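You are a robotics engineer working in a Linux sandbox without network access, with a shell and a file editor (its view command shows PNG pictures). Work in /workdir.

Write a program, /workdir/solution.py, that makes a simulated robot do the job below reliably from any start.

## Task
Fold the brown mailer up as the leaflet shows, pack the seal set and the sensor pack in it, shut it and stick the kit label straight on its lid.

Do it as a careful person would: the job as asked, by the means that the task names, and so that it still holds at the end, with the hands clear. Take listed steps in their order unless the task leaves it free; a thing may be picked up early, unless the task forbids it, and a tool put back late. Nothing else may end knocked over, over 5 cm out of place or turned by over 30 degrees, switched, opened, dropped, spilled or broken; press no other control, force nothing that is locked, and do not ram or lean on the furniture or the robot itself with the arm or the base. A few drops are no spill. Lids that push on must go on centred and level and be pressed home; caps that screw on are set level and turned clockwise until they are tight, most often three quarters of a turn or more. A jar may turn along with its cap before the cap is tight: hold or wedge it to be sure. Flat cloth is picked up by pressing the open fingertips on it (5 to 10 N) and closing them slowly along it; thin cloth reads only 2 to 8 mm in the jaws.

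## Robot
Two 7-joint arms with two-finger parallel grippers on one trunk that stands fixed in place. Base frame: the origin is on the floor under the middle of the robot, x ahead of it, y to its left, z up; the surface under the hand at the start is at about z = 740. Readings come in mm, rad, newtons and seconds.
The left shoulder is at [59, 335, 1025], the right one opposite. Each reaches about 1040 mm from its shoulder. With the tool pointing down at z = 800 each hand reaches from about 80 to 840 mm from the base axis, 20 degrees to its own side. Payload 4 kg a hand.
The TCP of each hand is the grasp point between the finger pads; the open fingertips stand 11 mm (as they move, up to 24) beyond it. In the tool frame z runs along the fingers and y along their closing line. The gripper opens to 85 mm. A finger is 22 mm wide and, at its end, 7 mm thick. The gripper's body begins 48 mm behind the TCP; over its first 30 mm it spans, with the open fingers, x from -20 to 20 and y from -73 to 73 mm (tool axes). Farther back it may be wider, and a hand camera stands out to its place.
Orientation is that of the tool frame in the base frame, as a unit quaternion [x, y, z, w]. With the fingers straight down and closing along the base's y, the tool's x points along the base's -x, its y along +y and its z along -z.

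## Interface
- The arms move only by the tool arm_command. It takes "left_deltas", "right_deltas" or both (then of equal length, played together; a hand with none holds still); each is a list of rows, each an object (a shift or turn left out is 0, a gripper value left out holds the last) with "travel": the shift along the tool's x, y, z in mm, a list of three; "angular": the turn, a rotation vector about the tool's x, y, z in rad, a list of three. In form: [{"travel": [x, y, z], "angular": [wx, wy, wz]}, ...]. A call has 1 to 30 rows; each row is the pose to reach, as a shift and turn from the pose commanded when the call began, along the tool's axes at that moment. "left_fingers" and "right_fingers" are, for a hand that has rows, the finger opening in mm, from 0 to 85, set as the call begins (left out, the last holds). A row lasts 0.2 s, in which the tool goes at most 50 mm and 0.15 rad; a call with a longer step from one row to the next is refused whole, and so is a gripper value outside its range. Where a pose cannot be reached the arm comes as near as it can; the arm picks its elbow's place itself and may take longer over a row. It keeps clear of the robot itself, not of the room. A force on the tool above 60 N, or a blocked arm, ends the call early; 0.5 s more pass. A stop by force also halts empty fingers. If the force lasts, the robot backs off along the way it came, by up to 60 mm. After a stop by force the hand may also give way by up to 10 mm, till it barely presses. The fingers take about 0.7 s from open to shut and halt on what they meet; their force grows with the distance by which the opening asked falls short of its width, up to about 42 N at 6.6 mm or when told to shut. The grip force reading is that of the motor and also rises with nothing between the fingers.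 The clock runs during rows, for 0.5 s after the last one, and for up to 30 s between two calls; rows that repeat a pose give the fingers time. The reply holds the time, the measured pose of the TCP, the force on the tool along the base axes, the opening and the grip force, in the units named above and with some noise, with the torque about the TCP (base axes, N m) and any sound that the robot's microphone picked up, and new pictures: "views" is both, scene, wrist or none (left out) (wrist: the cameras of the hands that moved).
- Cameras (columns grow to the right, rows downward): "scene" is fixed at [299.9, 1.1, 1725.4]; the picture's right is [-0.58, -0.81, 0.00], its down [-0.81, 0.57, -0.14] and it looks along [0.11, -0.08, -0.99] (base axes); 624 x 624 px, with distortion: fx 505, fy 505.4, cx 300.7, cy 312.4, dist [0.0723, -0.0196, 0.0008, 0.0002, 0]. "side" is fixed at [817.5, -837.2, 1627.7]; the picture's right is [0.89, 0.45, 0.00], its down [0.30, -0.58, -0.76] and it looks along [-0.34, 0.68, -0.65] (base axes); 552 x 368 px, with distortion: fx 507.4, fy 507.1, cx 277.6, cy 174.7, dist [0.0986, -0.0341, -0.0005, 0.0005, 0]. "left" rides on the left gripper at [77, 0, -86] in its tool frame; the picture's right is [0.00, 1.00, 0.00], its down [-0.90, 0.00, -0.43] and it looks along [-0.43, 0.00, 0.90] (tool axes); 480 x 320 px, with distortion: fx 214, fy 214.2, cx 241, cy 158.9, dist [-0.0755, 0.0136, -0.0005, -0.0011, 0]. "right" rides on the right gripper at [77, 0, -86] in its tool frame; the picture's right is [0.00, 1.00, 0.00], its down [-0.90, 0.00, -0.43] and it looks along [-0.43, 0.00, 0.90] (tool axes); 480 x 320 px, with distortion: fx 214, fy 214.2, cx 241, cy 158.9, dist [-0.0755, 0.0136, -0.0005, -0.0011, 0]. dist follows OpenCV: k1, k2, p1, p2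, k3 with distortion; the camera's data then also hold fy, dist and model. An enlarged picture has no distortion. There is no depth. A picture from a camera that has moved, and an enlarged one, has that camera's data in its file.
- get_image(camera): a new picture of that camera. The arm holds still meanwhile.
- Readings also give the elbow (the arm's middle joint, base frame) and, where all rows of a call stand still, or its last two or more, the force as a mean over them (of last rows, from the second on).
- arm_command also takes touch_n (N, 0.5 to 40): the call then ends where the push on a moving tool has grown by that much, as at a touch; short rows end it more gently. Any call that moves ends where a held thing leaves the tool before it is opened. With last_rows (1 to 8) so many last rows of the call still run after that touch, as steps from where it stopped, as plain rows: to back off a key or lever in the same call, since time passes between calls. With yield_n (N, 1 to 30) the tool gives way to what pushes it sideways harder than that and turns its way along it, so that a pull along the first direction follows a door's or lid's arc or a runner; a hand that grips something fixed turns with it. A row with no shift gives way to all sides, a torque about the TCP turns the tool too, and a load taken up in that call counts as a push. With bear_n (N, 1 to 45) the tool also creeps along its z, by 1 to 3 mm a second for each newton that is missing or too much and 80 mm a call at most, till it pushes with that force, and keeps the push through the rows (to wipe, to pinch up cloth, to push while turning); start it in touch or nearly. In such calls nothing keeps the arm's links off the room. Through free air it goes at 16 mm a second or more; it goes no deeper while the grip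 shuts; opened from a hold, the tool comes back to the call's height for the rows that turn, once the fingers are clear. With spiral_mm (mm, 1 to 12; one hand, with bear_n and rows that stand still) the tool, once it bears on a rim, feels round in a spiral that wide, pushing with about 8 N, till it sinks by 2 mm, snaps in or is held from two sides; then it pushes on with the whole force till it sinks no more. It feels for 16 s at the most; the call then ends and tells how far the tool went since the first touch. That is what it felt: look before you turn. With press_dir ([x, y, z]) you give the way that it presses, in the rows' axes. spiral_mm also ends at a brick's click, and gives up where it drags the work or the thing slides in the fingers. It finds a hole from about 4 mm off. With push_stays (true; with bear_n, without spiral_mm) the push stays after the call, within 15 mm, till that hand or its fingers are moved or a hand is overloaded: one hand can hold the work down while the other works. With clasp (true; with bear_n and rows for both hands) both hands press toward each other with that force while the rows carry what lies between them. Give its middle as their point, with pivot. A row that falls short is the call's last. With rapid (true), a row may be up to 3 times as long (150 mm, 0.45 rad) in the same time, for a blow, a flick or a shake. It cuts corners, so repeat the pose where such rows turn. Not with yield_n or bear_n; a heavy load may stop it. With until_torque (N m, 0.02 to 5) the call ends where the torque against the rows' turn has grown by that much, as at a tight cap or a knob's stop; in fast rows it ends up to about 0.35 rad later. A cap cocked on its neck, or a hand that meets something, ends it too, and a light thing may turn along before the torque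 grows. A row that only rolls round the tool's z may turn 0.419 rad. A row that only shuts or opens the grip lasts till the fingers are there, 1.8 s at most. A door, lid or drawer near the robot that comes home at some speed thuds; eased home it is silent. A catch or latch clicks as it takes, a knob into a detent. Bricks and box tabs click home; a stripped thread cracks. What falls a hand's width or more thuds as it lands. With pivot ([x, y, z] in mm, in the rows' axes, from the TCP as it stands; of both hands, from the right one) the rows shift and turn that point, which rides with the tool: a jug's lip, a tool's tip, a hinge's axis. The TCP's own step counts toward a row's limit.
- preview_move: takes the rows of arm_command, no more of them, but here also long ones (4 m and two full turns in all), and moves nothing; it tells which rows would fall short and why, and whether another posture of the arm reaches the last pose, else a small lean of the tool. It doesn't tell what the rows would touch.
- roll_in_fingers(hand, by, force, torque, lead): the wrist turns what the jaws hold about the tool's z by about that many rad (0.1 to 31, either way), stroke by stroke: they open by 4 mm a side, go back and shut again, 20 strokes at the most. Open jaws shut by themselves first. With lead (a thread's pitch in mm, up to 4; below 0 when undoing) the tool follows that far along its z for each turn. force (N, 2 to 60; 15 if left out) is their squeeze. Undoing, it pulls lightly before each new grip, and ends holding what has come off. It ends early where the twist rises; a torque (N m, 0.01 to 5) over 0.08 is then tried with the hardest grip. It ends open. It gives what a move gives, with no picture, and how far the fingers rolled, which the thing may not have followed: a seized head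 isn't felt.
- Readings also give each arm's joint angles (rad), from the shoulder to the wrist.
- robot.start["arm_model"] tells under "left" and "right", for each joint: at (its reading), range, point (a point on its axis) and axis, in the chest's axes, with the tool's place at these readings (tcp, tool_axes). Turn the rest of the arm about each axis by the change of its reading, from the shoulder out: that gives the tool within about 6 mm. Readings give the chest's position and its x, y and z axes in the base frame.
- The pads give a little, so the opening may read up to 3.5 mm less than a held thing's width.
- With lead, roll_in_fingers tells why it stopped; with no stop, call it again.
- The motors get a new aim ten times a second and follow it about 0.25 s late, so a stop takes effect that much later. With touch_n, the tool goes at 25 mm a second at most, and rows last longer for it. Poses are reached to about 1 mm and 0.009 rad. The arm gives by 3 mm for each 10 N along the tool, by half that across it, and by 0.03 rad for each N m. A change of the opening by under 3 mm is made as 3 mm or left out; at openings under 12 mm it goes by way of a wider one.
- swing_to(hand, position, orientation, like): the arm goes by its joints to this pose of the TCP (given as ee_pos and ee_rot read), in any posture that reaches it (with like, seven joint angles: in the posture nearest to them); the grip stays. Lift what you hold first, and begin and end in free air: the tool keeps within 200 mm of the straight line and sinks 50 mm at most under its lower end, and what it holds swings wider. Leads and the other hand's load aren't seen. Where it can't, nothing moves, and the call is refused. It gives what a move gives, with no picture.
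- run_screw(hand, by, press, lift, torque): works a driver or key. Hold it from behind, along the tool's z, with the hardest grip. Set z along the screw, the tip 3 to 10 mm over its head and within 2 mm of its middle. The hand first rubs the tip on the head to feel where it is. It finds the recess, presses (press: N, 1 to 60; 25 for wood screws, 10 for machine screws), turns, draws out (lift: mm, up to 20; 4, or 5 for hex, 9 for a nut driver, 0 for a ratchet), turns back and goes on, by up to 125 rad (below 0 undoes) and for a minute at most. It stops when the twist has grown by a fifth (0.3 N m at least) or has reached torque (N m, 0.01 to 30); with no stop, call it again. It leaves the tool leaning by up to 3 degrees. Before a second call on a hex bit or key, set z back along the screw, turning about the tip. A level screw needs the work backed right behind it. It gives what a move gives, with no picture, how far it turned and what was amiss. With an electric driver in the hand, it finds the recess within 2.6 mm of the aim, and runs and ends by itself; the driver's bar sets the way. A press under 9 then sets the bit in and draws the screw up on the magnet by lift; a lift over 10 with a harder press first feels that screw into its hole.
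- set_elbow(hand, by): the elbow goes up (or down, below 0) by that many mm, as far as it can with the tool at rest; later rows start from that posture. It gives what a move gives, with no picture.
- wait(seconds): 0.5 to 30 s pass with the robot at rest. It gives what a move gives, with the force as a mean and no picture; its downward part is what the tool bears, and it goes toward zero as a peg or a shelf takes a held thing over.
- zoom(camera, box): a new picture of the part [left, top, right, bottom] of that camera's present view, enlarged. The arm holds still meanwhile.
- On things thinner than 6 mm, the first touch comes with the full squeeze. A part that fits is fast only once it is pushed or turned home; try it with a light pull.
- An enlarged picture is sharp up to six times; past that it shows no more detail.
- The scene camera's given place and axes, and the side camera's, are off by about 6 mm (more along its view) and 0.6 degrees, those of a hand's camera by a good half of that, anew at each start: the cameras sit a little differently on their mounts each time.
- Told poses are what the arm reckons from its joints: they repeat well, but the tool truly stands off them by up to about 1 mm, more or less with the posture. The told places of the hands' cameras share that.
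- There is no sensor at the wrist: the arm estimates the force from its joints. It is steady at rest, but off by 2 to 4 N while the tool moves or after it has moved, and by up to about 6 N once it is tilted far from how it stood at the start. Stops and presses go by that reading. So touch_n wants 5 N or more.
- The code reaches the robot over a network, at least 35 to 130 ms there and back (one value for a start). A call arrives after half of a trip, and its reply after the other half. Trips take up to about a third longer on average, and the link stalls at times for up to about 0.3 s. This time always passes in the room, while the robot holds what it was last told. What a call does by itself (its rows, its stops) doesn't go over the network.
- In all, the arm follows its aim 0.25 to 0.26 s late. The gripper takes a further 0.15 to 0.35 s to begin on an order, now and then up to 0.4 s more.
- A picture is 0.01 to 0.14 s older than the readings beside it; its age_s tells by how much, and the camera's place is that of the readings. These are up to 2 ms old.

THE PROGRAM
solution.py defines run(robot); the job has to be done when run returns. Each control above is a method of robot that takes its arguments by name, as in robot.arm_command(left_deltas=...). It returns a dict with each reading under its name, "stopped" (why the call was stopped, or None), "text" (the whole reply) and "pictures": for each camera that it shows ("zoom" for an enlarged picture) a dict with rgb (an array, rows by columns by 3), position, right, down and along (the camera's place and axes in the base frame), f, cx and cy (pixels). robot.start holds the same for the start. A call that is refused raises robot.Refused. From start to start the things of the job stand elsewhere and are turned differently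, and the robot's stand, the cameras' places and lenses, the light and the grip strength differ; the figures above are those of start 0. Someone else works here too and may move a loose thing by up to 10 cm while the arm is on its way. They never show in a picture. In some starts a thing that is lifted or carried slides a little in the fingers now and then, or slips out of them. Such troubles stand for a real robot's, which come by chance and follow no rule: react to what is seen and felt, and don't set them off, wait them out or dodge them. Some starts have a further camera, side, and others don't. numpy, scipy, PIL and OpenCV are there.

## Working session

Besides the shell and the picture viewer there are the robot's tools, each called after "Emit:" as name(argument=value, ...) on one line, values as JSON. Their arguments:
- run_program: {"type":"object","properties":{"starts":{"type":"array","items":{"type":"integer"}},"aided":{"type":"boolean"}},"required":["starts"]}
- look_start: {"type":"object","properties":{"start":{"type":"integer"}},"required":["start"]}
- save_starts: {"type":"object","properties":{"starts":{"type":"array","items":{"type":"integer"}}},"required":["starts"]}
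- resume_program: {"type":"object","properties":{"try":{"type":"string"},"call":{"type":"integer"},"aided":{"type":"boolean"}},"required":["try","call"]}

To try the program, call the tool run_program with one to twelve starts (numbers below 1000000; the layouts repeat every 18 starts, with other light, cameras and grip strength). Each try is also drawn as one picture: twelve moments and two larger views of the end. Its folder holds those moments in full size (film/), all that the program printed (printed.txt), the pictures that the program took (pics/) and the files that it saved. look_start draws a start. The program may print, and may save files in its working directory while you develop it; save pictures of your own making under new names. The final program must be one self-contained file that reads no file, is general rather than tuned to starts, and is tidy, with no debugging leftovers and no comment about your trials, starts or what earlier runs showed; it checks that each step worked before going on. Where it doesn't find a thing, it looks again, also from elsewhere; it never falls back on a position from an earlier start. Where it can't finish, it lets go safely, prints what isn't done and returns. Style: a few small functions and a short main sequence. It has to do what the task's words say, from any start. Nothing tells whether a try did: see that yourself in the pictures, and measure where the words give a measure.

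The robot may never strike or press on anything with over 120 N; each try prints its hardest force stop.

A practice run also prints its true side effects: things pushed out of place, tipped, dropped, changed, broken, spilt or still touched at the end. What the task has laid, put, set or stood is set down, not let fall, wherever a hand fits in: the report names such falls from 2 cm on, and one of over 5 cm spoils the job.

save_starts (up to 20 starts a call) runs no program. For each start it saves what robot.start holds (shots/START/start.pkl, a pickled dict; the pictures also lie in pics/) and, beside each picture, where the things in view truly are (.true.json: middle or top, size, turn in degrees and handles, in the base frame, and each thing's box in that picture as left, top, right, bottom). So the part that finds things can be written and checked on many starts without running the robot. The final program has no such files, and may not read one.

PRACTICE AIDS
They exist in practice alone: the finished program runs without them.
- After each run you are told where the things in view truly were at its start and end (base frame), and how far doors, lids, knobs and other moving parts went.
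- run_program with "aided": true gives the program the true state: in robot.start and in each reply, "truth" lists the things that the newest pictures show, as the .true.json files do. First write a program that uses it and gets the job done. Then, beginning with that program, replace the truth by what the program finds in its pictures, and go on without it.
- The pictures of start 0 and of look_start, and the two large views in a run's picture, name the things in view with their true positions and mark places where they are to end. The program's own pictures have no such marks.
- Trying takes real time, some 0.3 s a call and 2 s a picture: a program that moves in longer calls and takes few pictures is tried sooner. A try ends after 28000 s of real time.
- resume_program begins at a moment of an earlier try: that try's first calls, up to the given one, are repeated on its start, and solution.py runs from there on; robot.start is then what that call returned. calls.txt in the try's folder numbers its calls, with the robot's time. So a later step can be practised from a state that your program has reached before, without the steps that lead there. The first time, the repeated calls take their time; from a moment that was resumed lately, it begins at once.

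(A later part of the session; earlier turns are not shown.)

View /workdir/tmp/sheet0.png

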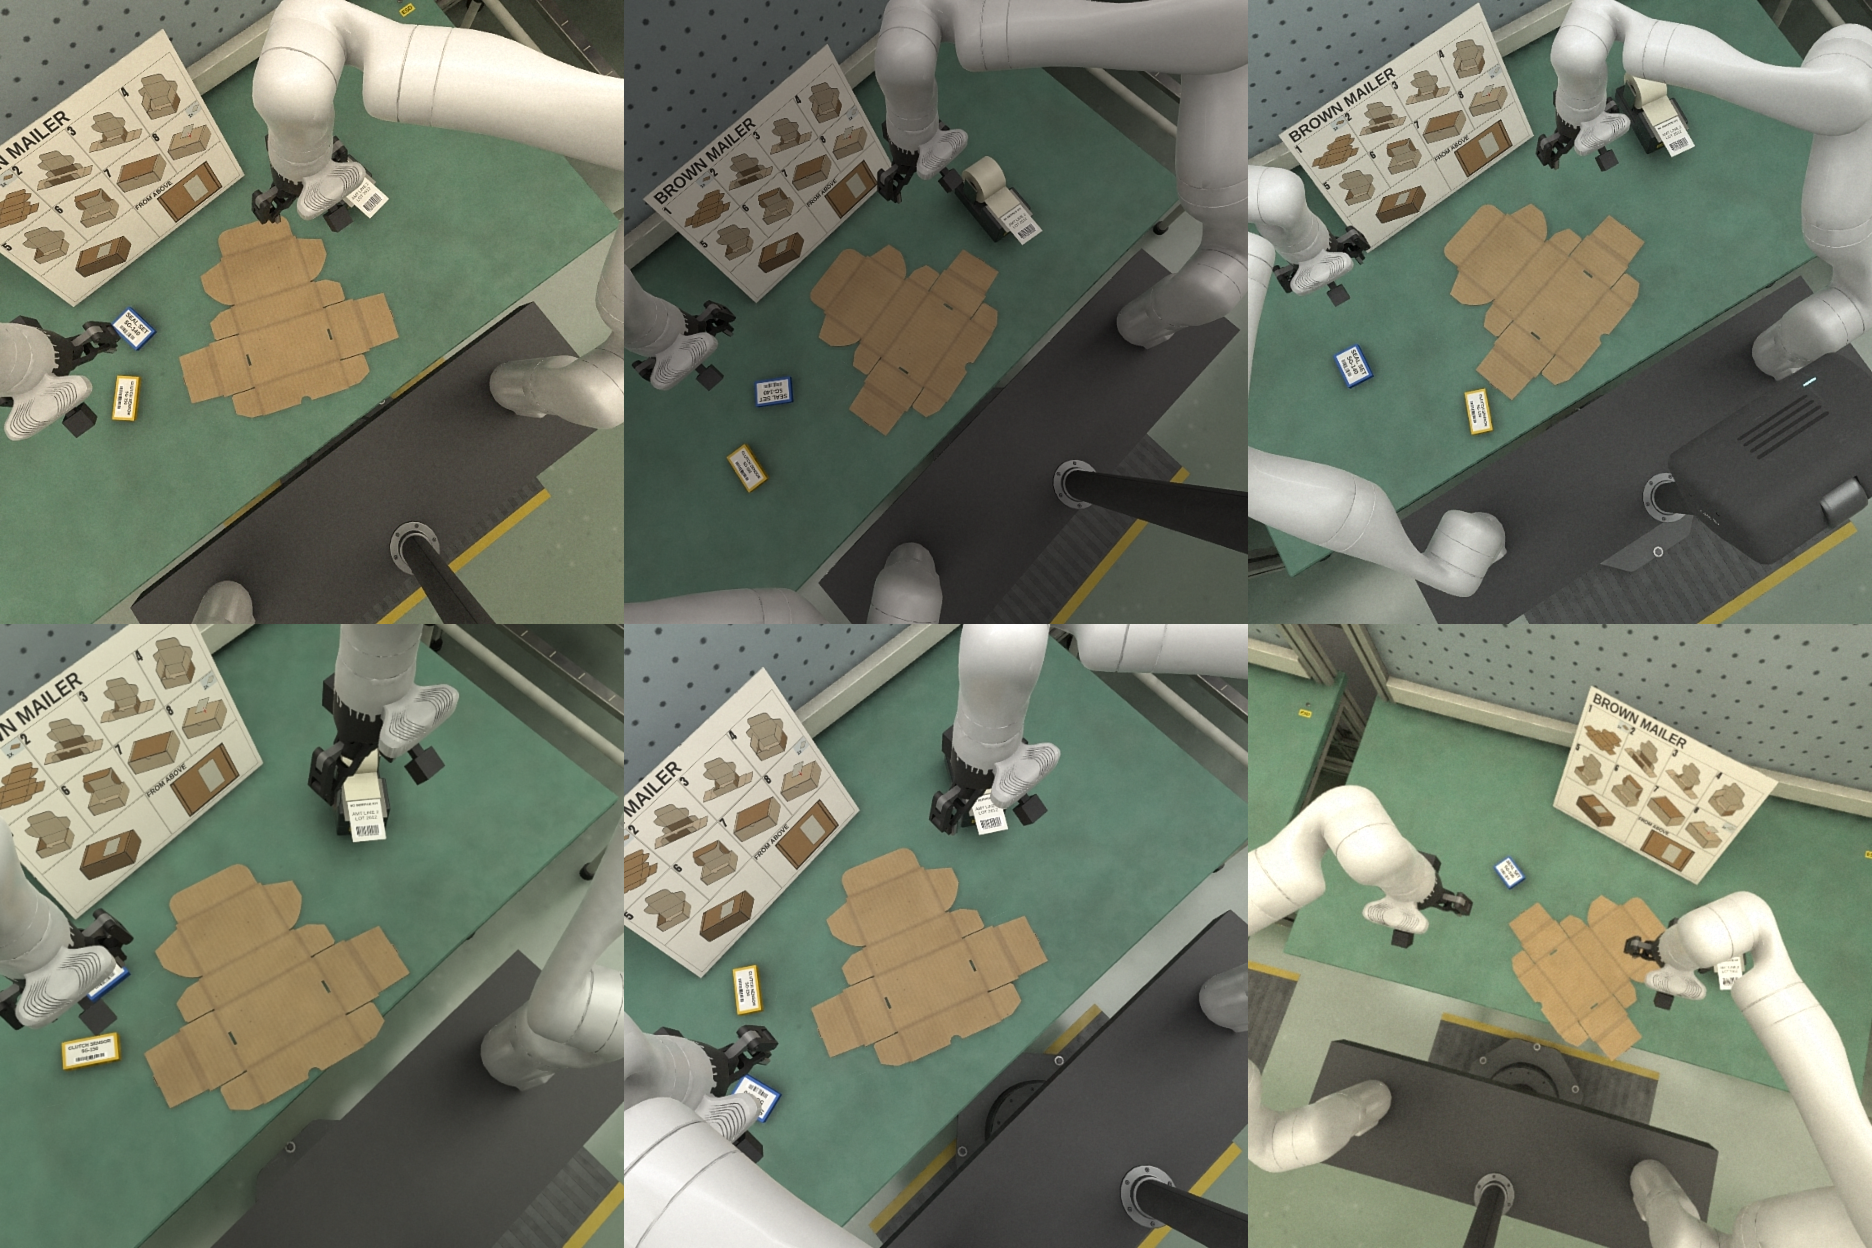

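View /workdir/tmp/sheet1.png

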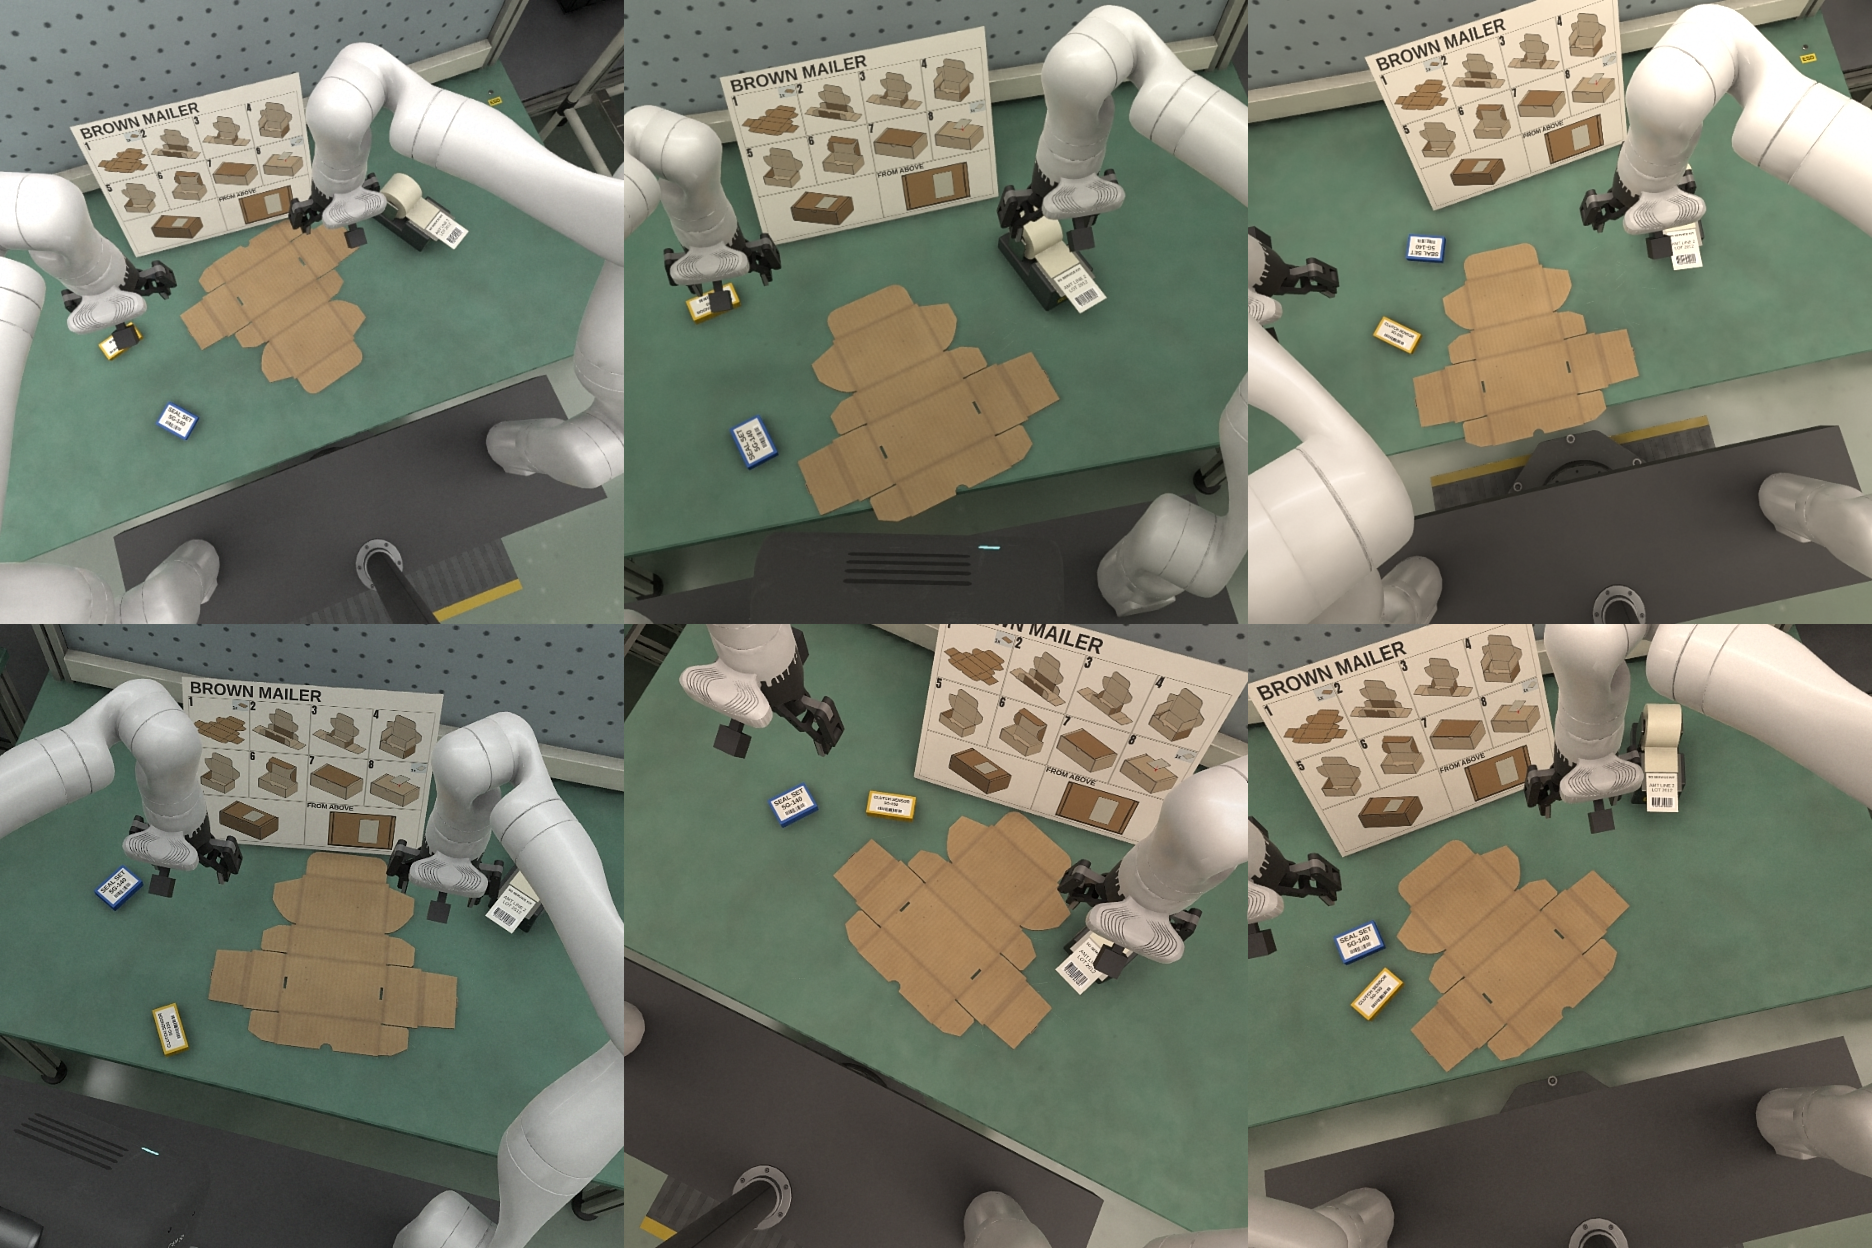

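View /workdir/tmp/sheet2.png

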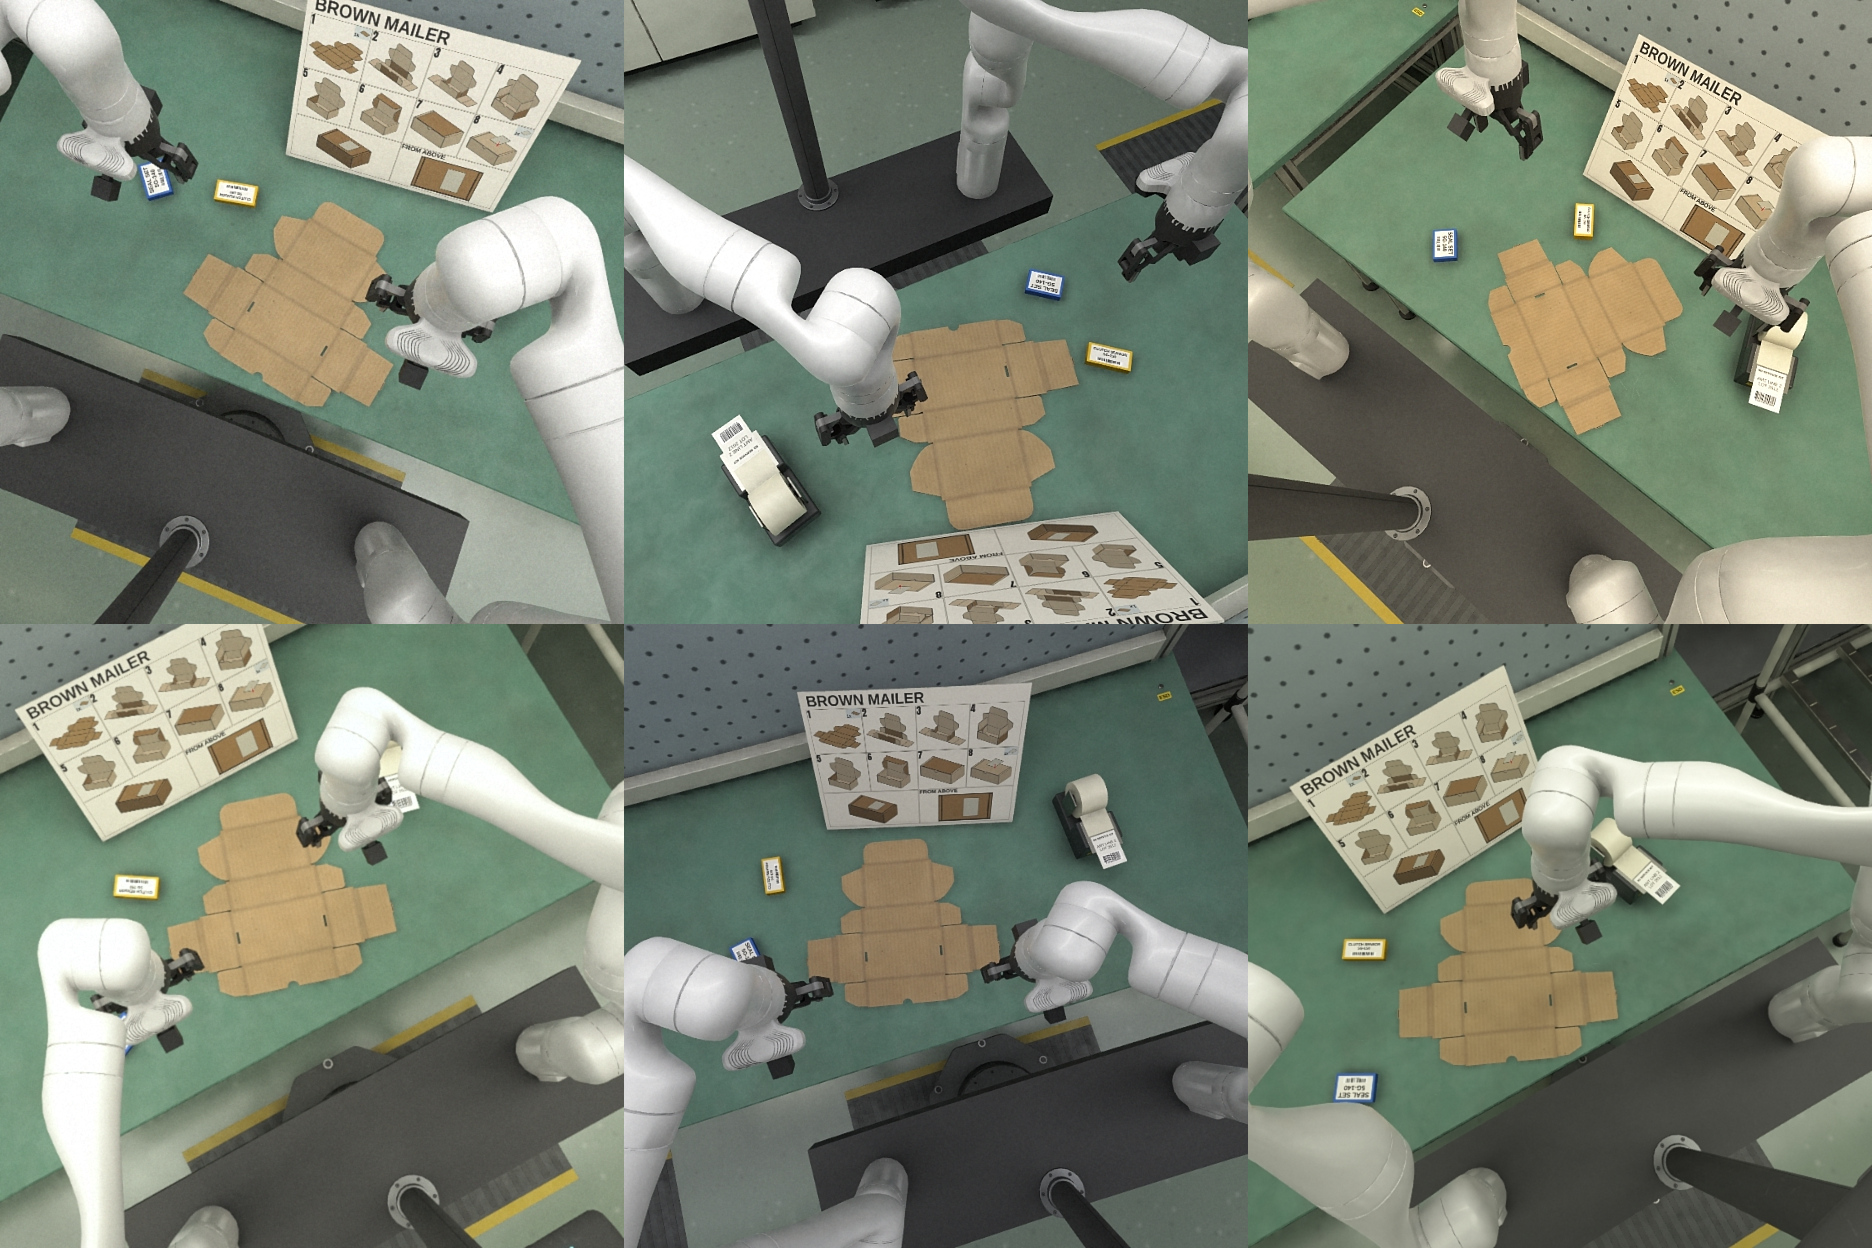

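```bash
cd /workdir; cat > tmp/tab.py <<'E'
import json,glob,pickle,numpy as np
for i in range(18):
    T={}
    for f in glob.glob(f'shots/{i}/pics/*.true.json'):
        for t in json.load(open(f))['things']: T[t['name']]=t
    s=pickle.load(open(f'shots/{i}/start.pkl','rb'))
    print('start',i,[k for k in s if isinstance(s[k],dict) and 'rgb' in s[k]], s['chest position'], s['left_ee_pos'],s['right_ee_pos'])
    for n,t in T.items():
        if 'size' in t: print('   ',n,t.get('centre',t.get('top')),t['size'],t['yaw'],t.get('foot_top_z'))
    t=T.get('brown mailer lid'); print('    lid',t and t['centre'])
E
python3 tmp/tab.py
```

```text
start 0 [] [0.1, 0.1, 1024.9] [494.5, 224.3, 1019.6] [518.5, -161.8, 1001.7]
    brown mailer [368.0, -28.0, 741.0] [176.0, 103.0, 3.0] -108.0 [740.0, 743.0]
    seal set [571.0, 192.0, 748.0] [70.0, 50.0, 16.0] -169.0 [740.0, 756.0]
    brown mailer inside [371.0, -29.0, 743.0] [132.0, 76.0] -108.0 None
    sensor pack [469.0, 273.0, 748.0] [80.0, 40.0, 17.0] 141.0 [740.0, 757.0]
    kit label [508.0, -305.0, 815.0] [52.0, 72.0, 0.0] -79.0 [815.0, 816.0]
    label dispenser [592.0, -289.0, 797.0] [84.0, 164.0, 114.0] -79.0 [740.0, 854.0]
    lid [518.0, -78.0, 741.0]
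start 1 [] [-0.1, -0.1, 1024.7] [547.5, 305.0, 976.9] [523.8, -142.9, 983.2]
    brown mailer [347.0, 5.0, 741.0] [176.0, 103.0, 3.0] -79.0 [740.0, 743.0]
    seal set [482.0, 299.0, 748.0] [70.0, 50.0, 16.0] 54.0 [740.0, 756.0]
    brown mailer inside [351.0, 5.0, 743.0] [132.0, 76.0] -79.0 None
    sensor pack [406.0, 426.0, 748.0] [80.0, 40.0, 17.0] 173.0 [740.0, 757.0]
    kit label [368.0, -289.0, 815.0] [52.0, 72.0, 0.0] -98.0 [815.0, 816.0]
    label dispenser [452.0, -301.0, 797.0] [84.0, 164.0, 114.0] -98.0 [740.0, 854.0]
    leaflet [754.0, -1.0, 873.0] [420.0, 193.0, 265.0] -88.0 [740.0, 1005.0]
    lid [503.0, 34.0, 741.0]
start 2 [] [-0.1, -0.0, 1024.9] [548.8, 303.0, 984.1] [521.6, -152.3, 998.3]
    brown mailer [357.0, -27.0, 741.0] [176.0, 103.0, 3.0] -71.0 [740.0, 743.0]
    seal set [460.0, 379.0, 748.0] [70.0, 50.0, 16.0] 177.0 [740.0, 756.0]
    brown mailer inside [361.0, -26.0, 743.0] [132.0, 76.0] -71.0 None
    sensor pack [259.0, 218.0, 748.0] [80.0, 40.0, 17.0] 160.0 [740.0, 757.0]
    kit label [519.0, -386.0, 815.0] [52.0, 72.0, 0.0] -95.0 [815.0, 816.0]
    label dispenser [604.0, -394.0, 797.0] [84.0, 164.0, 114.0] -95.0 [740.0, 854.0]
    lid [507.0, 25.0, 741.0]
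start 3 [] [0.1, 0.2, 1024.9] [455.6, 61.4, 1015.5] [426.6, -337.1, 1057.6]
    brown mailer [340.0, -116.0, 741.0] [176.0, 103.0, 3.0] -103.0 [740.0, 743.0]
    seal set [569.0, 50.0, 748.0] [70.0, 50.0, 16.0] -91.0 [740.0, 756.0]
    brown mailer inside [344.0, -117.0, 743.0] [132.0, 76.0] -103.0 None
    sensor pack [483.0, 130.0, 748.0] [80.0, 40.0, 17.0] -122.0 [740.0, 757.0]
    kit label [465.0, -415.0, 815.0] [52.0, 72.0, 0.0] -127.0 [815.0, 816.0]
    label dispenser [533.0, -466.0, 797.0] [84.0, 164.0, 114.0] -127.0 [740.0, 854.0]
    lid None
start 4 [] [0.0, 0.2, 1024.8] [443.2, 314.9, 1080.9] [524.2, -142.7, 1031.4]
    brown mailer [421.0, 29.0, 741.0] [176.0, 103.0, 3.0] -108.0 [740.0, 743.0]
    seal set [475.0, 371.0, 748.0] [70.0, 50.0, 16.0] 19.0 [740.0, 756.0]
    brown mailer inside [425.0, 27.0, 743.0] [132.0, 76.0] -108.0 None
    sensor pack [625.0, 271.0, 748.0] [80.0, 40.0, 17.0] 149.0 [740.0, 757.0]
    kit label [569.0, -243.0, 815.0] [52.0, 72.0, 0.0] -120.0 [815.0, 816.0]
    label dispenser [643.0, -286.0, 797.0] [84.0, 164.0, 114.0] -120.0 [740.0, 854.0]
    lid [572.0, -21.0, 741.0]
start 5 [] [0.1, 0.1, 1024.8] [490.8, 233.4, 1049.3] [509.0, -189.7, 988.8]
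    brown mailer [450.0, -52.0, 741.0] [176.0, 103.0, 3.0] -128.0 [740.0, 743.0]
    seal set [667.0, 173.0, 748.0] [70.0, 50.0, 16.0] -129.0 [740.0, 756.0]
    brown mailer inside [453.0, -54.0, 743.0] [132.0, 76.0] -128.0 None
    sensor pack [611.0, 409.0, 748.0] [80.0, 40.0, 17.0] -58.0 [740.0, 757.0]
    kit label [550.0, -387.0, 815.0] [52.0, 72.0, 0.0] -72.0 [815.0, 816.0]
    label dispenser [631.0, -361.0, 797.0] [84.0, 164.0, 114.0] -72.0 [740.0, 854.0]
    lid [575.0, -149.0, 741.0]
start 6 [] [0.1, -0.0, 1024.8] [490.0, 235.0, 1050.4] [532.5, -108.1, 1012.5]
    brown mailer [549.0, 11.0, 741.0] [176.0, 103.0, 3.0] 105.0 [740.0, 743.0]
    seal set [328.0, 288.0, 748.0] [70.0, 50.0, 16.0] -137.0 [740.0, 756.0]
    brown mailer inside [545.0, 10.0, 743.0] [132.0, 76.0] 105.0 None
    sensor pack [527.0, 354.0, 748.0] [80.0, 40.0, 17.0] 108.0 [740.0, 757.0]
    kit label [507.0, -370.0, 815.0] [52.0, 72.0, 0.0] -59.0 [815.0, 816.0]
    label dispenser [580.0, -326.0, 797.0] [84.0, 164.0, 114.0] -59.0 [740.0, 854.0]
    lid [396.0, -28.0, 741.0]
start 7 [] [0.1, 0.0, 1024.7] [519.8, 158.0, 978.1] [468.5, -274.9, 1078.8]
    brown mailer [332.0, -89.0, 741.0] [176.0, 103.0, 3.0] -74.0 [740.0, 743.0]
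    seal set [362.0, 184.0, 748.0] [70.0, 50.0, 16.0] 19.0 [740.0, 756.0]
    brown mailer inside [336.0, -88.0, 743.0] [132.0, 76.0] -74.0 None
    sensor pack [614.0, 227.0, 748.0] [80.0, 40.0, 17.0] 106.0 [740.0, 757.0]
    kit label [497.0, -364.0, 815.0] [52.0, 72.0, 0.0] -69.0 [815.0, 816.0]
    label dispenser [576.0, -333.0, 797.0] [84.0, 164.0, 114.0] -69.0 [740.0, 854.0]
    lid [485.0, -46.0, 741.0]
start 8 [] [-0.1, -0.2, 1024.8] [516.7, 355.5, 1021.6] [528.9, -123.8, 1030.3]
    brown mailer [366.0, 74.0, 741.0] [176.0, 103.0, 3.0] -89.0 [740.0, 743.0]
    seal set [653.0, 215.0, 748.0] [70.0, 50.0, 16.0] 74.0 [740.0, 756.0]
    brown mailer inside [370.0, 74.0, 743.0] [132.0, 76.0] -89.0 None
    sensor pack [493.0, 295.0, 748.0] [80.0, 40.0, 17.0] -128.0 [740.0, 757.0]
    kit label [525.0, -258.0, 815.0] [52.0, 72.0, 0.0] -95.0 [815.0, 816.0]
    label dispenser [610.0, -265.0, 797.0] [84.0, 164.0, 114.0] -95.0 [740.0, 854.0]
    lid [524.0, 76.0, 741.0]
start 9 [] [0.1, -0.1, 1024.8] [446.5, 109.9, 1058.7] [493.7, -230.1, 1060.1]
    brown mailer [436.0, -105.0, 741.0] [176.0, 103.0, 3.0] -83.0 [740.0, 743.0]
    seal set [527.0, 307.0, 748.0] [70.0, 50.0, 16.0] -28.0 [740.0, 756.0]
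    brown mailer inside [440.0, -105.0, 743.0] [132.0, 76.0] -83.0 None
    sensor pack [298.0, 138.0, 748.0] [80.0, 40.0, 17.0] 33.0 [740.0, 757.0]
    kit label [617.0, -364.0, 815.0] [52.0, 72.0, 0.0] -115.0 [815.0, 816.0]
    lid None
start 10 [] [0.1, 0.1, 1025.0] [510.3, 187.3, 1048.5] [477.3, -261.3, 1016.7]
    brown mailer [414.0, -71.0, 741.0] [176.0, 103.0, 3.0] -108.0 [740.0, 743.0]
    seal set [517.0, 258.0, 748.0] [70.0, 50.0, 16.0] -35.0 [740.0, 756.0]
    brown mailer inside [418.0, -72.0, 743.0] [132.0, 76.0] -108.0 None
    sensor pack [589.0, 106.0, 748.0] [80.0, 40.0, 17.0] -73.0 [740.0, 757.0]
    kit label [459.0, -290.0, 815.0] [52.0, 72.0, 0.0] -112.0 [815.0, 816.0]
    label dispenser [538.0, -322.0, 797.0] [84.0, 164.0, 114.0] -112.0 [740.0, 854.0]
    lid [565.0, -121.0, 741.0]
start 11 [] [-0.0, 0.1, 1024.9] [460.7, 287.7, 1017.2] [535.1, -97.0, 992.2]
    brown mailer [386.0, 19.0, 741.0] [176.0, 103.0, 3.0] -60.0 [740.0, 743.0]
    seal set [483.0, 280.0, 748.0] [70.0, 50.0, 16.0] -77.0 [740.0, 756.0]
    brown mailer inside [390.0, 21.0, 743.0] [132.0, 76.0] -60.0 None
    sensor pack [389.0, 262.0, 748.0] [80.0, 40.0, 17.0] -52.0 [740.0, 757.0]
    kit label [615.0, -271.0, 815.0] [52.0, 72.0, 0.0] -104.0 [815.0, 816.0]
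    label dispenser [697.0, -291.0, 797.0] [84.0, 164.0, 114.0] -104.0 [740.0, 854.0]
    lid [523.0, 99.0, 741.0]
start 12 [] [0.2, 0.0, 1024.9] [495.0, 224.1, 1011.6] [413.1, -201.8, 1077.1]
    brown mailer [366.0, -30.0, 741.0] [176.0, 103.0, 3.0] -100.0 [740.0, 743.0]
    seal set [544.0, 318.0, 748.0] [70.0, 50.0, 16.0] 38.0 [740.0, 756.0]
    brown mailer inside [370.0, -30.0, 743.0] [132.0, 76.0] -100.0 None
    sensor pack [576.0, 161.0, 748.0] [80.0, 40.0, 17.0] 102.0 [740.0, 757.0]
    kit label [505.0, -324.0, 815.0] [52.0, 72.0, 0.0] -120.0 [815.0, 816.0]
    lid None
start 13 [] [-0.0, 0.0, 1024.8] [484.6, 398.5, 988.5] [534.5, -94.7, 992.9]
    brown mailer [456.0, 98.0, 741.0] [176.0, 103.0, 3.0] -106.0 [740.0, 743.0]
    seal set [349.0, 331.0, 748.0] [70.0, 50.0, 16.0] -130.0 [740.0, 756.0]
    brown mailer inside [460.0, 96.0, 743.0] [132.0, 76.0] -106.0 None
    sensor pack [536.0, 360.0, 748.0] [80.0, 40.0, 17.0] 51.0 [740.0, 757.0]
    kit label [416.0, -305.0, 815.0] [52.0, 72.0, 0.0] -76.0 [815.0, 816.0]
    label dispenser [499.0, -284.0, 797.0] [84.0, 164.0, 114.0] -76.0 [740.0, 854.0]
    lid [609.0, 54.0, 741.0]
start 14 [] [0.1, -0.1, 1024.8] [502.1, 208.5, 1043.1] [486.2, -243.2, 1026.2]
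    brown mailer [376.0, 1.0, 741.0] [176.0, 103.0, 3.0] -119.0 [740.0, 743.0]
    seal set [381.0, 303.0, 748.0] [70.0, 50.0, 16.0] -138.0 [740.0, 756.0]
    brown mailer inside [379.0, -1.0, 743.0] [132.0, 76.0] -119.0 None
    sensor pack [609.0, 104.0, 748.0] [80.0, 40.0, 17.0] -146.0 [740.0, 757.0]
    kit label [499.0, -378.0, 815.0] [52.0, 72.0, 0.0] -72.0 [815.0, 816.0]
    label dispenser [580.0, -353.0, 797.0] [84.0, 164.0, 114.0] -72.0 [740.0, 854.0]
    lid [515.0, -75.0, 741.0]
start 15 [] [0.0, -0.2, 1024.7] [418.9, 190.0, 1081.8] [519.3, -160.2, 1021.0]
    brown mailer [472.0, -23.0, 741.0] [176.0, 103.0, 3.0] -107.0 [740.0, 743.0]
    seal set [433.0, 320.0, 748.0] [70.0, 50.0, 16.0] -65.0 [740.0, 756.0]
    brown mailer inside [476.0, -24.0, 743.0] [132.0, 76.0] -107.0 None
    sensor pack [667.0, 178.0, 748.0] [80.0, 40.0, 17.0] 58.0 [740.0, 757.0]
    kit label [580.0, -322.0, 815.0] [52.0, 72.0, 0.0] -102.0 [815.0, 816.0]
    label dispenser [663.0, -340.0, 797.0] [84.0, 164.0, 114.0] -102.0 [740.0, 854.0]
    lid [624.0, -68.0, 741.0]
start 16 [] [-0.0, -0.0, 1024.8] [417.8, 348.0, 1085.6] [375.6, -17.7, 993.5]
    brown mailer [490.0, 165.0, 741.0] [176.0, 103.0, 3.0] -102.0 [740.0, 743.0]
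    seal set [579.0, 488.0, 748.0] [70.0, 50.0, 16.0] -169.0 [740.0, 756.0]
    brown mailer inside [494.0, 164.0, 743.0] [132.0, 76.0] -102.0 None
    sensor pack [738.0, 392.0, 748.0] [80.0, 40.0, 17.0] -7.0 [740.0, 757.0]
    kit label [566.0, -307.0, 815.0] [52.0, 72.0, 0.0] -87.0 [815.0, 816.0]
    lid None
start 17 [] [-0.3, -0.0, 1024.9] [503.6, 560.0, 976.5] [376.6, 5.4, 995.3]
    brown mailer [333.0, 135.0, 741.0] [176.0, 103.0, 3.0] -114.0 [740.0, 743.0]
    seal set [328.0, 447.0, 748.0] [70.0, 50.0, 16.0] 61.0 [740.0, 756.0]
    brown mailer inside [337.0, 134.0, 743.0] [132.0, 76.0] -114.0 None
    sensor pack [561.0, 332.0, 748.0] [80.0, 40.0, 17.0] -119.0 [740.0, 757.0]
    kit label [390.0, -220.0, 815.0] [52.0, 72.0, 0.0] -72.0 [815.0, 816.0]
    label dispenser [471.0, -194.0, 797.0] [84.0, 164.0, 114.0] -72.0 [740.0, 854.0]
    lid [478.0, 72.0, 741.0]
```

```bash
cd /workdir; cat > solution.py <<'E'
import numpy as np, time
from PIL import Image
def run(robot):
    print(type(robot), [a for a in dir(robot) if not a.startswith('_')])
    print(robot.start.get('truth'))
    boxes={'lf_all':[90,20,400,250],'lf_a':[100,75,240,215],'lf_b':[235,55,375,195],'lf_c':[130,130,380,250],'blank':[165,270,445,530],'disp':[370,200,500,330]}
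    for n,b in boxes.items():
        r=robot.zoom(camera='scene',box=b)
        p=r['pictures']['zoom']
        print(n,{k:(v if k!='rgb' else v.shape) for k,v in p.items()})
        print(r['text'])
        Image.fromarray(p['rgb']).save(f'z_{n}.png')
    for i,(x,y) in enumerate([(115,95),(172,80),(235,72),(300,55),(125,135),(185,128),(245,118),(305,105)]):
        r=robot.zoom(camera='scene',box=[x-5,y-5,x+70,y+60])
        Image.fromarray(r['pictures']['zoom']['rgb']).save(f'z_step{i+1}.png')
E
```

```text
(no output)
```

Emit:
run_program(starts=[7], aided=true)

```text
start 7: the program ran to its end; ended at 4 s after 14 calls; force stops 0; side effects: none; picture: runs/002_start7/film.png
truly, at the start (base frame, mm): brown mailer middle [332.0, -89.0, 741.0], turned -74.0 degrees; seal set middle [362.0, 184.0, 748.0], turned 19.0 degrees; brown mailer inside top [336.0, -88.0, 743.0], turned -74.0 degrees; sensor pack middle [614.0, 227.0, 748.0], turned 106.0 degrees; kit label middle [497.0, -364.0, 815.0], turned -69.0 degrees; brown mailer left lid wing middle [459.0, 48.0, 741.0], turned to 0.0 degrees (shut 90.0, open 0.0); brown mailer left back ear middle [379.0, 35.0, 741.0], turned to 0.0 degrees (shut 90.0, open 0.0); brown mailer tuck flap middle [557.0, -26.0, 741.0], turned to -0.0 degrees (shut 90.0, open 0.0); brown mailer lid middle [485.0, -46.0, 741.0], turned to -0.0 degrees (shut 90.0, open 0.0); label dispenser middle [576.0, -333.0, 797.0], turned -69.0 degrees; brown mailer left inner wall middle [284.0, 84.0, 741.0], turned to -0.0 degrees (shut 90.0, open 0.0); brown mailer left wall top middle [292.0, 54.0, 741.0], turned to -0.0 degrees (shut 90.0, open 0.0); brown mailer back wall middle [410.0, -68.0, 741.0],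 turned to -0.0 degrees (shut 90.0, open 0.0); brown mailer right inner wall middle [381.0, -263.0, 741.0], turned to -0.0 degrees (shut 90.0, open 0.0); brown mailer left outer wall middle [301.0, 23.0, 741.0], turned to -0.0 degrees (shut 90.0, open 0.0); brown mailer right wall top middle [373.0, -233.0, 741.0], turned to -0.0 degrees (shut 90.0, open 0.0)
truly, at the end (base frame, mm): brown mailer middle [332.0, -89.0, 741.0], turned -74.0 degrees; seal set middle [362.0, 184.0, 748.0], turned 19.0 degrees; brown mailer inside top [336.0, -88.0, 743.0], turned -74.0 degrees; sensor pack middle [614.0, 227.0, 748.0], turned 106.0 degrees; kit label middle [497.0, -364.0, 815.0], turned -69.0 degrees; brown mailer left lid wing middle [459.0, 48.0, 741.0], turned to 0.0 degrees (shut 90.0, open 0.0); brown mailer left back ear middle [379.0, 35.0, 741.0], turned to 0.0 degrees (shut 90.0, open 0.0); brown mailer tuck flap middle [557.0, -26.0, 741.0], turned to -0.0 degrees (shut 90.0, open 0.0); brown mailer lid middle [485.0, -46.0, 741.0], turned to -0.0 degrees (shut 90.0, open 0.0); label dispenser middle [576.0, -333.0, 797.0], turned -69.0 degrees; brown mailer left inner wall middle [284.0, 84.0, 741.0], turned to -0.0 degrees (shut 90.0, open 0.0); brown mailer left wall top middle [292.0, 54.0, 741.0], turned to -0.0 degrees (shut 90.0, open 0.0); brown mailer back wall middle [410.0, -68.0, 741.0], turned to -0.0 degrees (shut 90.0, open 0.0); brown mailer right inner wall middle [381.0, -263.0, 741.0], turned to -0.0 degrees (shut 90.0, open 0.0); brown mailer left outer wall middle [301.0, 23.0, 741.0], turned to -0.0 degrees (shut 90.0, open 0.0); brown mailer right wall top middle [373.0, -233.0, 741.0], turned to -0.0 degrees (shut 90.0, open 0.0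)
truly, parts that move: brown mailer left lid wing turns from 90 (shut) to 0 (open) degrees: 0 at the start, 0 to 0 on the way, 0 at the end; brown mailer left back ear turns from 90 (shut) to 0 (open) degrees: 0 at the start, 0 to 0 on the way, 0 at the end; brown mailer tuck flap turns from 90 (shut) to 0 (open) degrees: -0 at the start, -0 to -0 on the way, -0 at the end; brown mailer lid turns from 90 (shut) to 0 (open) degrees: -0 at the start, -0 to -0 on the way, -0 at the end; brown mailer left inner wall turns from 90 (shut) to 0 (open) degrees: -0 at the start, -0 to -0 on the way, -0 at the end; brown mailer left wall top turns from 90 (shut) to 0 (open) degrees: -0 at the start, -0 to -0 on the way, -0 at the end; brown mailer back wall turns from 90 (shut) to 0 (open) degrees: -0 at the start, -0 to -0 on the way, -0 at the end; brown mailer right inner wall turns from 90 (shut) to 0 (open) degrees: -0 at the start, -0 to -0 on the way, -0 at the end
.0, 'shut_open': [90.0, 0.0]}, {'name': 'brown mailer right inner wall', 'centre': [381.0, -263.0, 741.0], 'handles': [[387.0, -282.0, 741.0]], 'moves': 'turns', 'axis': [-0.96, -0.27, 0.0], 'pivot': [374.0, -236.0, 741.0], 'now': -0.0, 'shut_open': [90.0, 0.0]}, {'name': 'brown mailer left outer wall', 'centre': [301.0, 23.0, 741.0], 'moves': 'turns', 'axis': [0.96, 0.27, 0.0], 'pivot': [309.0, -5.0, 741.0], 'now': -0.0, 'shut_open': [90.0, 0.0]}, {'name': 'brown mailer right wall top', 'centre': [373.0, -233.0, 741.0], 'moves': 'turns', 'axis': [-0.96, -0.27, 0.0], 'pivot': [372.0, -229.0, 741.0], 'now': -0.0, 'shut_open': [90.0, 0.0]}]
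lf_all {'position': array([ -70.6,  -13.6, 2026.9]), 'right': array([-0.1847, -0.9828,  0.    ]), 'down': array([-0.892 ,  0.1677, -0.4198]), 'along': array([ 0.4126, -0.0775, -0.9076]), 'f': 1717.8, 'cx': 423.6, 'cy': 650.1, 'age_s': 0.082, 'rgb': (624, 624, 3)}
2.02 times; it has an f, cx and cy of its own
lf_a {'position': array([ -70.6,  -13.6, 2026.9]), 'right': array([-0.1847, -0.9828,  0.    ]), 'down': array([-0.892 ,  0.1677, -0.4198]), 'along': array([ 0.4126, -0.0775, -0.9076]), 'f': 3805.7, 'cx': 894.0, 'cy': 1056.8, 'age_s': 0.067, 'rgb': (624, 624, 3)}
4.47 times; it has an f, cx and cy of its own
lf_b {'position': array([ -70.6,  -13.6, 2026.9]), 'right': array([-0.1847, -0.9828,  0.    ]), 'down': array([-0.892 ,  0.1677, -0.4198]), 'along': array([ 0.4126, -0.0775, -0.9076]), 'f': 3796.8, 'cx': 292.8, 'cy': 1144.1, 'age_s': 0.083, 'rgb': (624, 624, 3)}
4.46 times; it has an f, cx and cy of its own
lf_c {'position': array([ -70.6,  -13.6, 2026.9]), 'right': array([-0.1847, -0.9828,  0.    ]), 'down': array([-0.892 ,  0.1677, -0.4198]), 'along': array([ 0.4126, -0.0775, -0.9076]), 'f': 2127.8, 'cx': 425.6, 'cy': 617.1, 'age_s': 0.068, 'rgb': (624, 624, 3)}
2.50 times; it has an f, cx and cy of its own
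blank {'position': array([ -70.6,  -13.6, 2026.9]), 'right': array([-0.1847, -0.9828,  0.    ]), 'down': array([-0.892 ,  0.1677, -0.4198]), 'along': array([ 0.4126, -0.0775, -0.9076]), 'f': 1899.5, 'cx': 302.3, 'cy': 117.7, 'age_s': 0.08, 'rgb': (624, 624, 3)}
2.23 times; it has an f, cx and cy of its own
disp {'position': array([ -70.6,  -13.6, 2026.9]), 'right': array([-0.1847, -0.9828,  0.    ]), 'down': array([-0.892 ,  0.1677, -0.4198]), 'along': array([ 0.4126, -0.0775, -0.9076]), 'f': 4089.9, 'cx': -331.7, 'cy': 539.4, 'age_s': 0.055, 'rgb': (624, 624, 3)}
4.81 times; it has an f, cx and cy of its own
```

```bash
cd /workdir; ls runs/002_start7 runs/002_start7/*/; cat runs/002_start7/calls.txt | head; head -c 1500 runs/002_start7/printed.txt; cd runs/002_start7; python3 -c "
from PIL import Image
W=Image.new('RGB',(4*480,2*480))
for j in range(8):
    im=Image.open(f'z_step{j+1}.png').resize((480,480)); W.paste(im,((j%4)*480,(j//4)*480))
W.save('/workdir/tmp/steps.png')
W=Image.new('RGB',(3*624,624))
for j,n in enumerate(['lf_c','blank','disp']):
    im=Image.open(f'z_{n}.png'); W.paste(im,(j*624,0))
W.save('/workdir/tmp/o.png')
"
```

```text
runs/002_start7:
calls.txt
film
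film.png
pics
printed.txt
solution.py
z_blank.png
z_disp.png
z_lf_a.png
z_lf_all.png
z_lf_b.png
z_lf_c.png
z_step1.png
z_step2.png
z_step3.png
z_step4.png
z_step5.png
z_step6.png
z_step7.png
z_step8.png

runs/002_start7/film/:
00_0s.png
01_0s.png
02_0s.png
03_0s.png
04_0s.png
05_0s.png
06_4s.png
07_4s.png
08_4s.png
09_4s.png
10_4s.png
11_4s.png

runs/002_start7/pics/:
000_left.json
000_left.png
000_right.json
000_right.png
000_scene.json
000_scene.png
000_side.json
000_side.png
001_zoom.json
001_zoom.png
002_zoom.json
002_zoom.png
003_zoom.json
003_zoom.png
004_zoom.json
004_zoom.png
005_zoom.json
005_zoom.png
006_zoom.json
006_zoom.png
007_zoom.json
007_zoom.png
008_zoom.json
008_zoom.png
009_zoom.json
009_zoom.png
010_zoom.json
010_zoom.png
011_zoom.json
011_zoom.png
012_zoom.json
012_zoom.png
013_zoom.json
013_zoom.png
014_zoom.json
014_zoom.png
1 0.1 s zoom
2 0.4 s zoom
3 0.8 s zoom
4 1.1 s zoom
5 1.4 s zoom
6 1.7 s zoom
7 2.0 s zoom
8 2.2 s zoom
9 2.5 s zoom
10 2.8 s zoom
<class '__main__.Robot'> ['Refused', 'start']
[{'name': 'brown mailer', 'centre': [332.0, -89.0, 741.0], 'size': [176.0, 103.0, 3.0], 'yaw': -74.0, 'tilt': 0, 'foot_top_z': [740.0, 743.0]}, {'name': 'seal set', 'centre': [362.0, 184.0, 748.0], 'size': [70.0, 50.0, 16.0], 'yaw': 19.0, 'tilt': 0, 'foot_top_z': [740.0, 756.0]}, {'name': 'brown mailer inside', 'top': [336.0, -88.0, 743.0], 'size': [132.0, 76.0], 'yaw': -74.0}, {'name': 'sensor pack', 'centre': [614.0, 227.0, 748.0], 'size': [80.0, 40.0, 17.0], 'yaw': 106.0, 'tilt': 0, 'foot_top_z': [740.0, 757.0]}, {'name': 'kit label', 'centre': [497.0, -364.0, 815.0], 'size': [52.0, 72.0, 0.0], 'yaw': -69.0, 'tilt': 0, 'foot_top_z': [815.0, 816.0]}, {'name': 'brown mailer left lid wing', 'centre': [459.0, 48.0, 741.0], 'handles': [[464.0, 69.0, 741.0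]], 'moves': 'turns', 'axis': [0.96, 0.27, 0.0], 'pivot': [462.0, 27.0, 741.0], 'now': 0.0, 'shut_open': [90.0, 0.0]}, {'name': 'brown mailer left back ear', 'centre': [379.0, 35.0, 741.0], 'handles': [[371.0, 51.0, 741.0]], 'moves': 'turns', 'axis': [0.96, 0.27, 0.0], 'pivot': [387.0, 14.0, 741.0], 'now': 0.0, 'shut_open': [90.0, 0.0]}, {'name': 'brown mailer tuck flap', 'centre': [557.0, -26.0, 741.0], 'handles': [[573.0, -22.0, 741.0]], 'moves': 'turns', 'axis': [0.27, -0.96, 0.0], 'pivot': [533.0, -33.0, 741.0], 'now': -0.0, 'shut_open': [90.0, 0.0]}, {'name': 'brown mailer lid', 'centre': [485.0, -46.0, 741.0], 'moves': 'turns', 'axis': [0.27, -0.96, 0.0], 'pivot': [437.0, -60.
```

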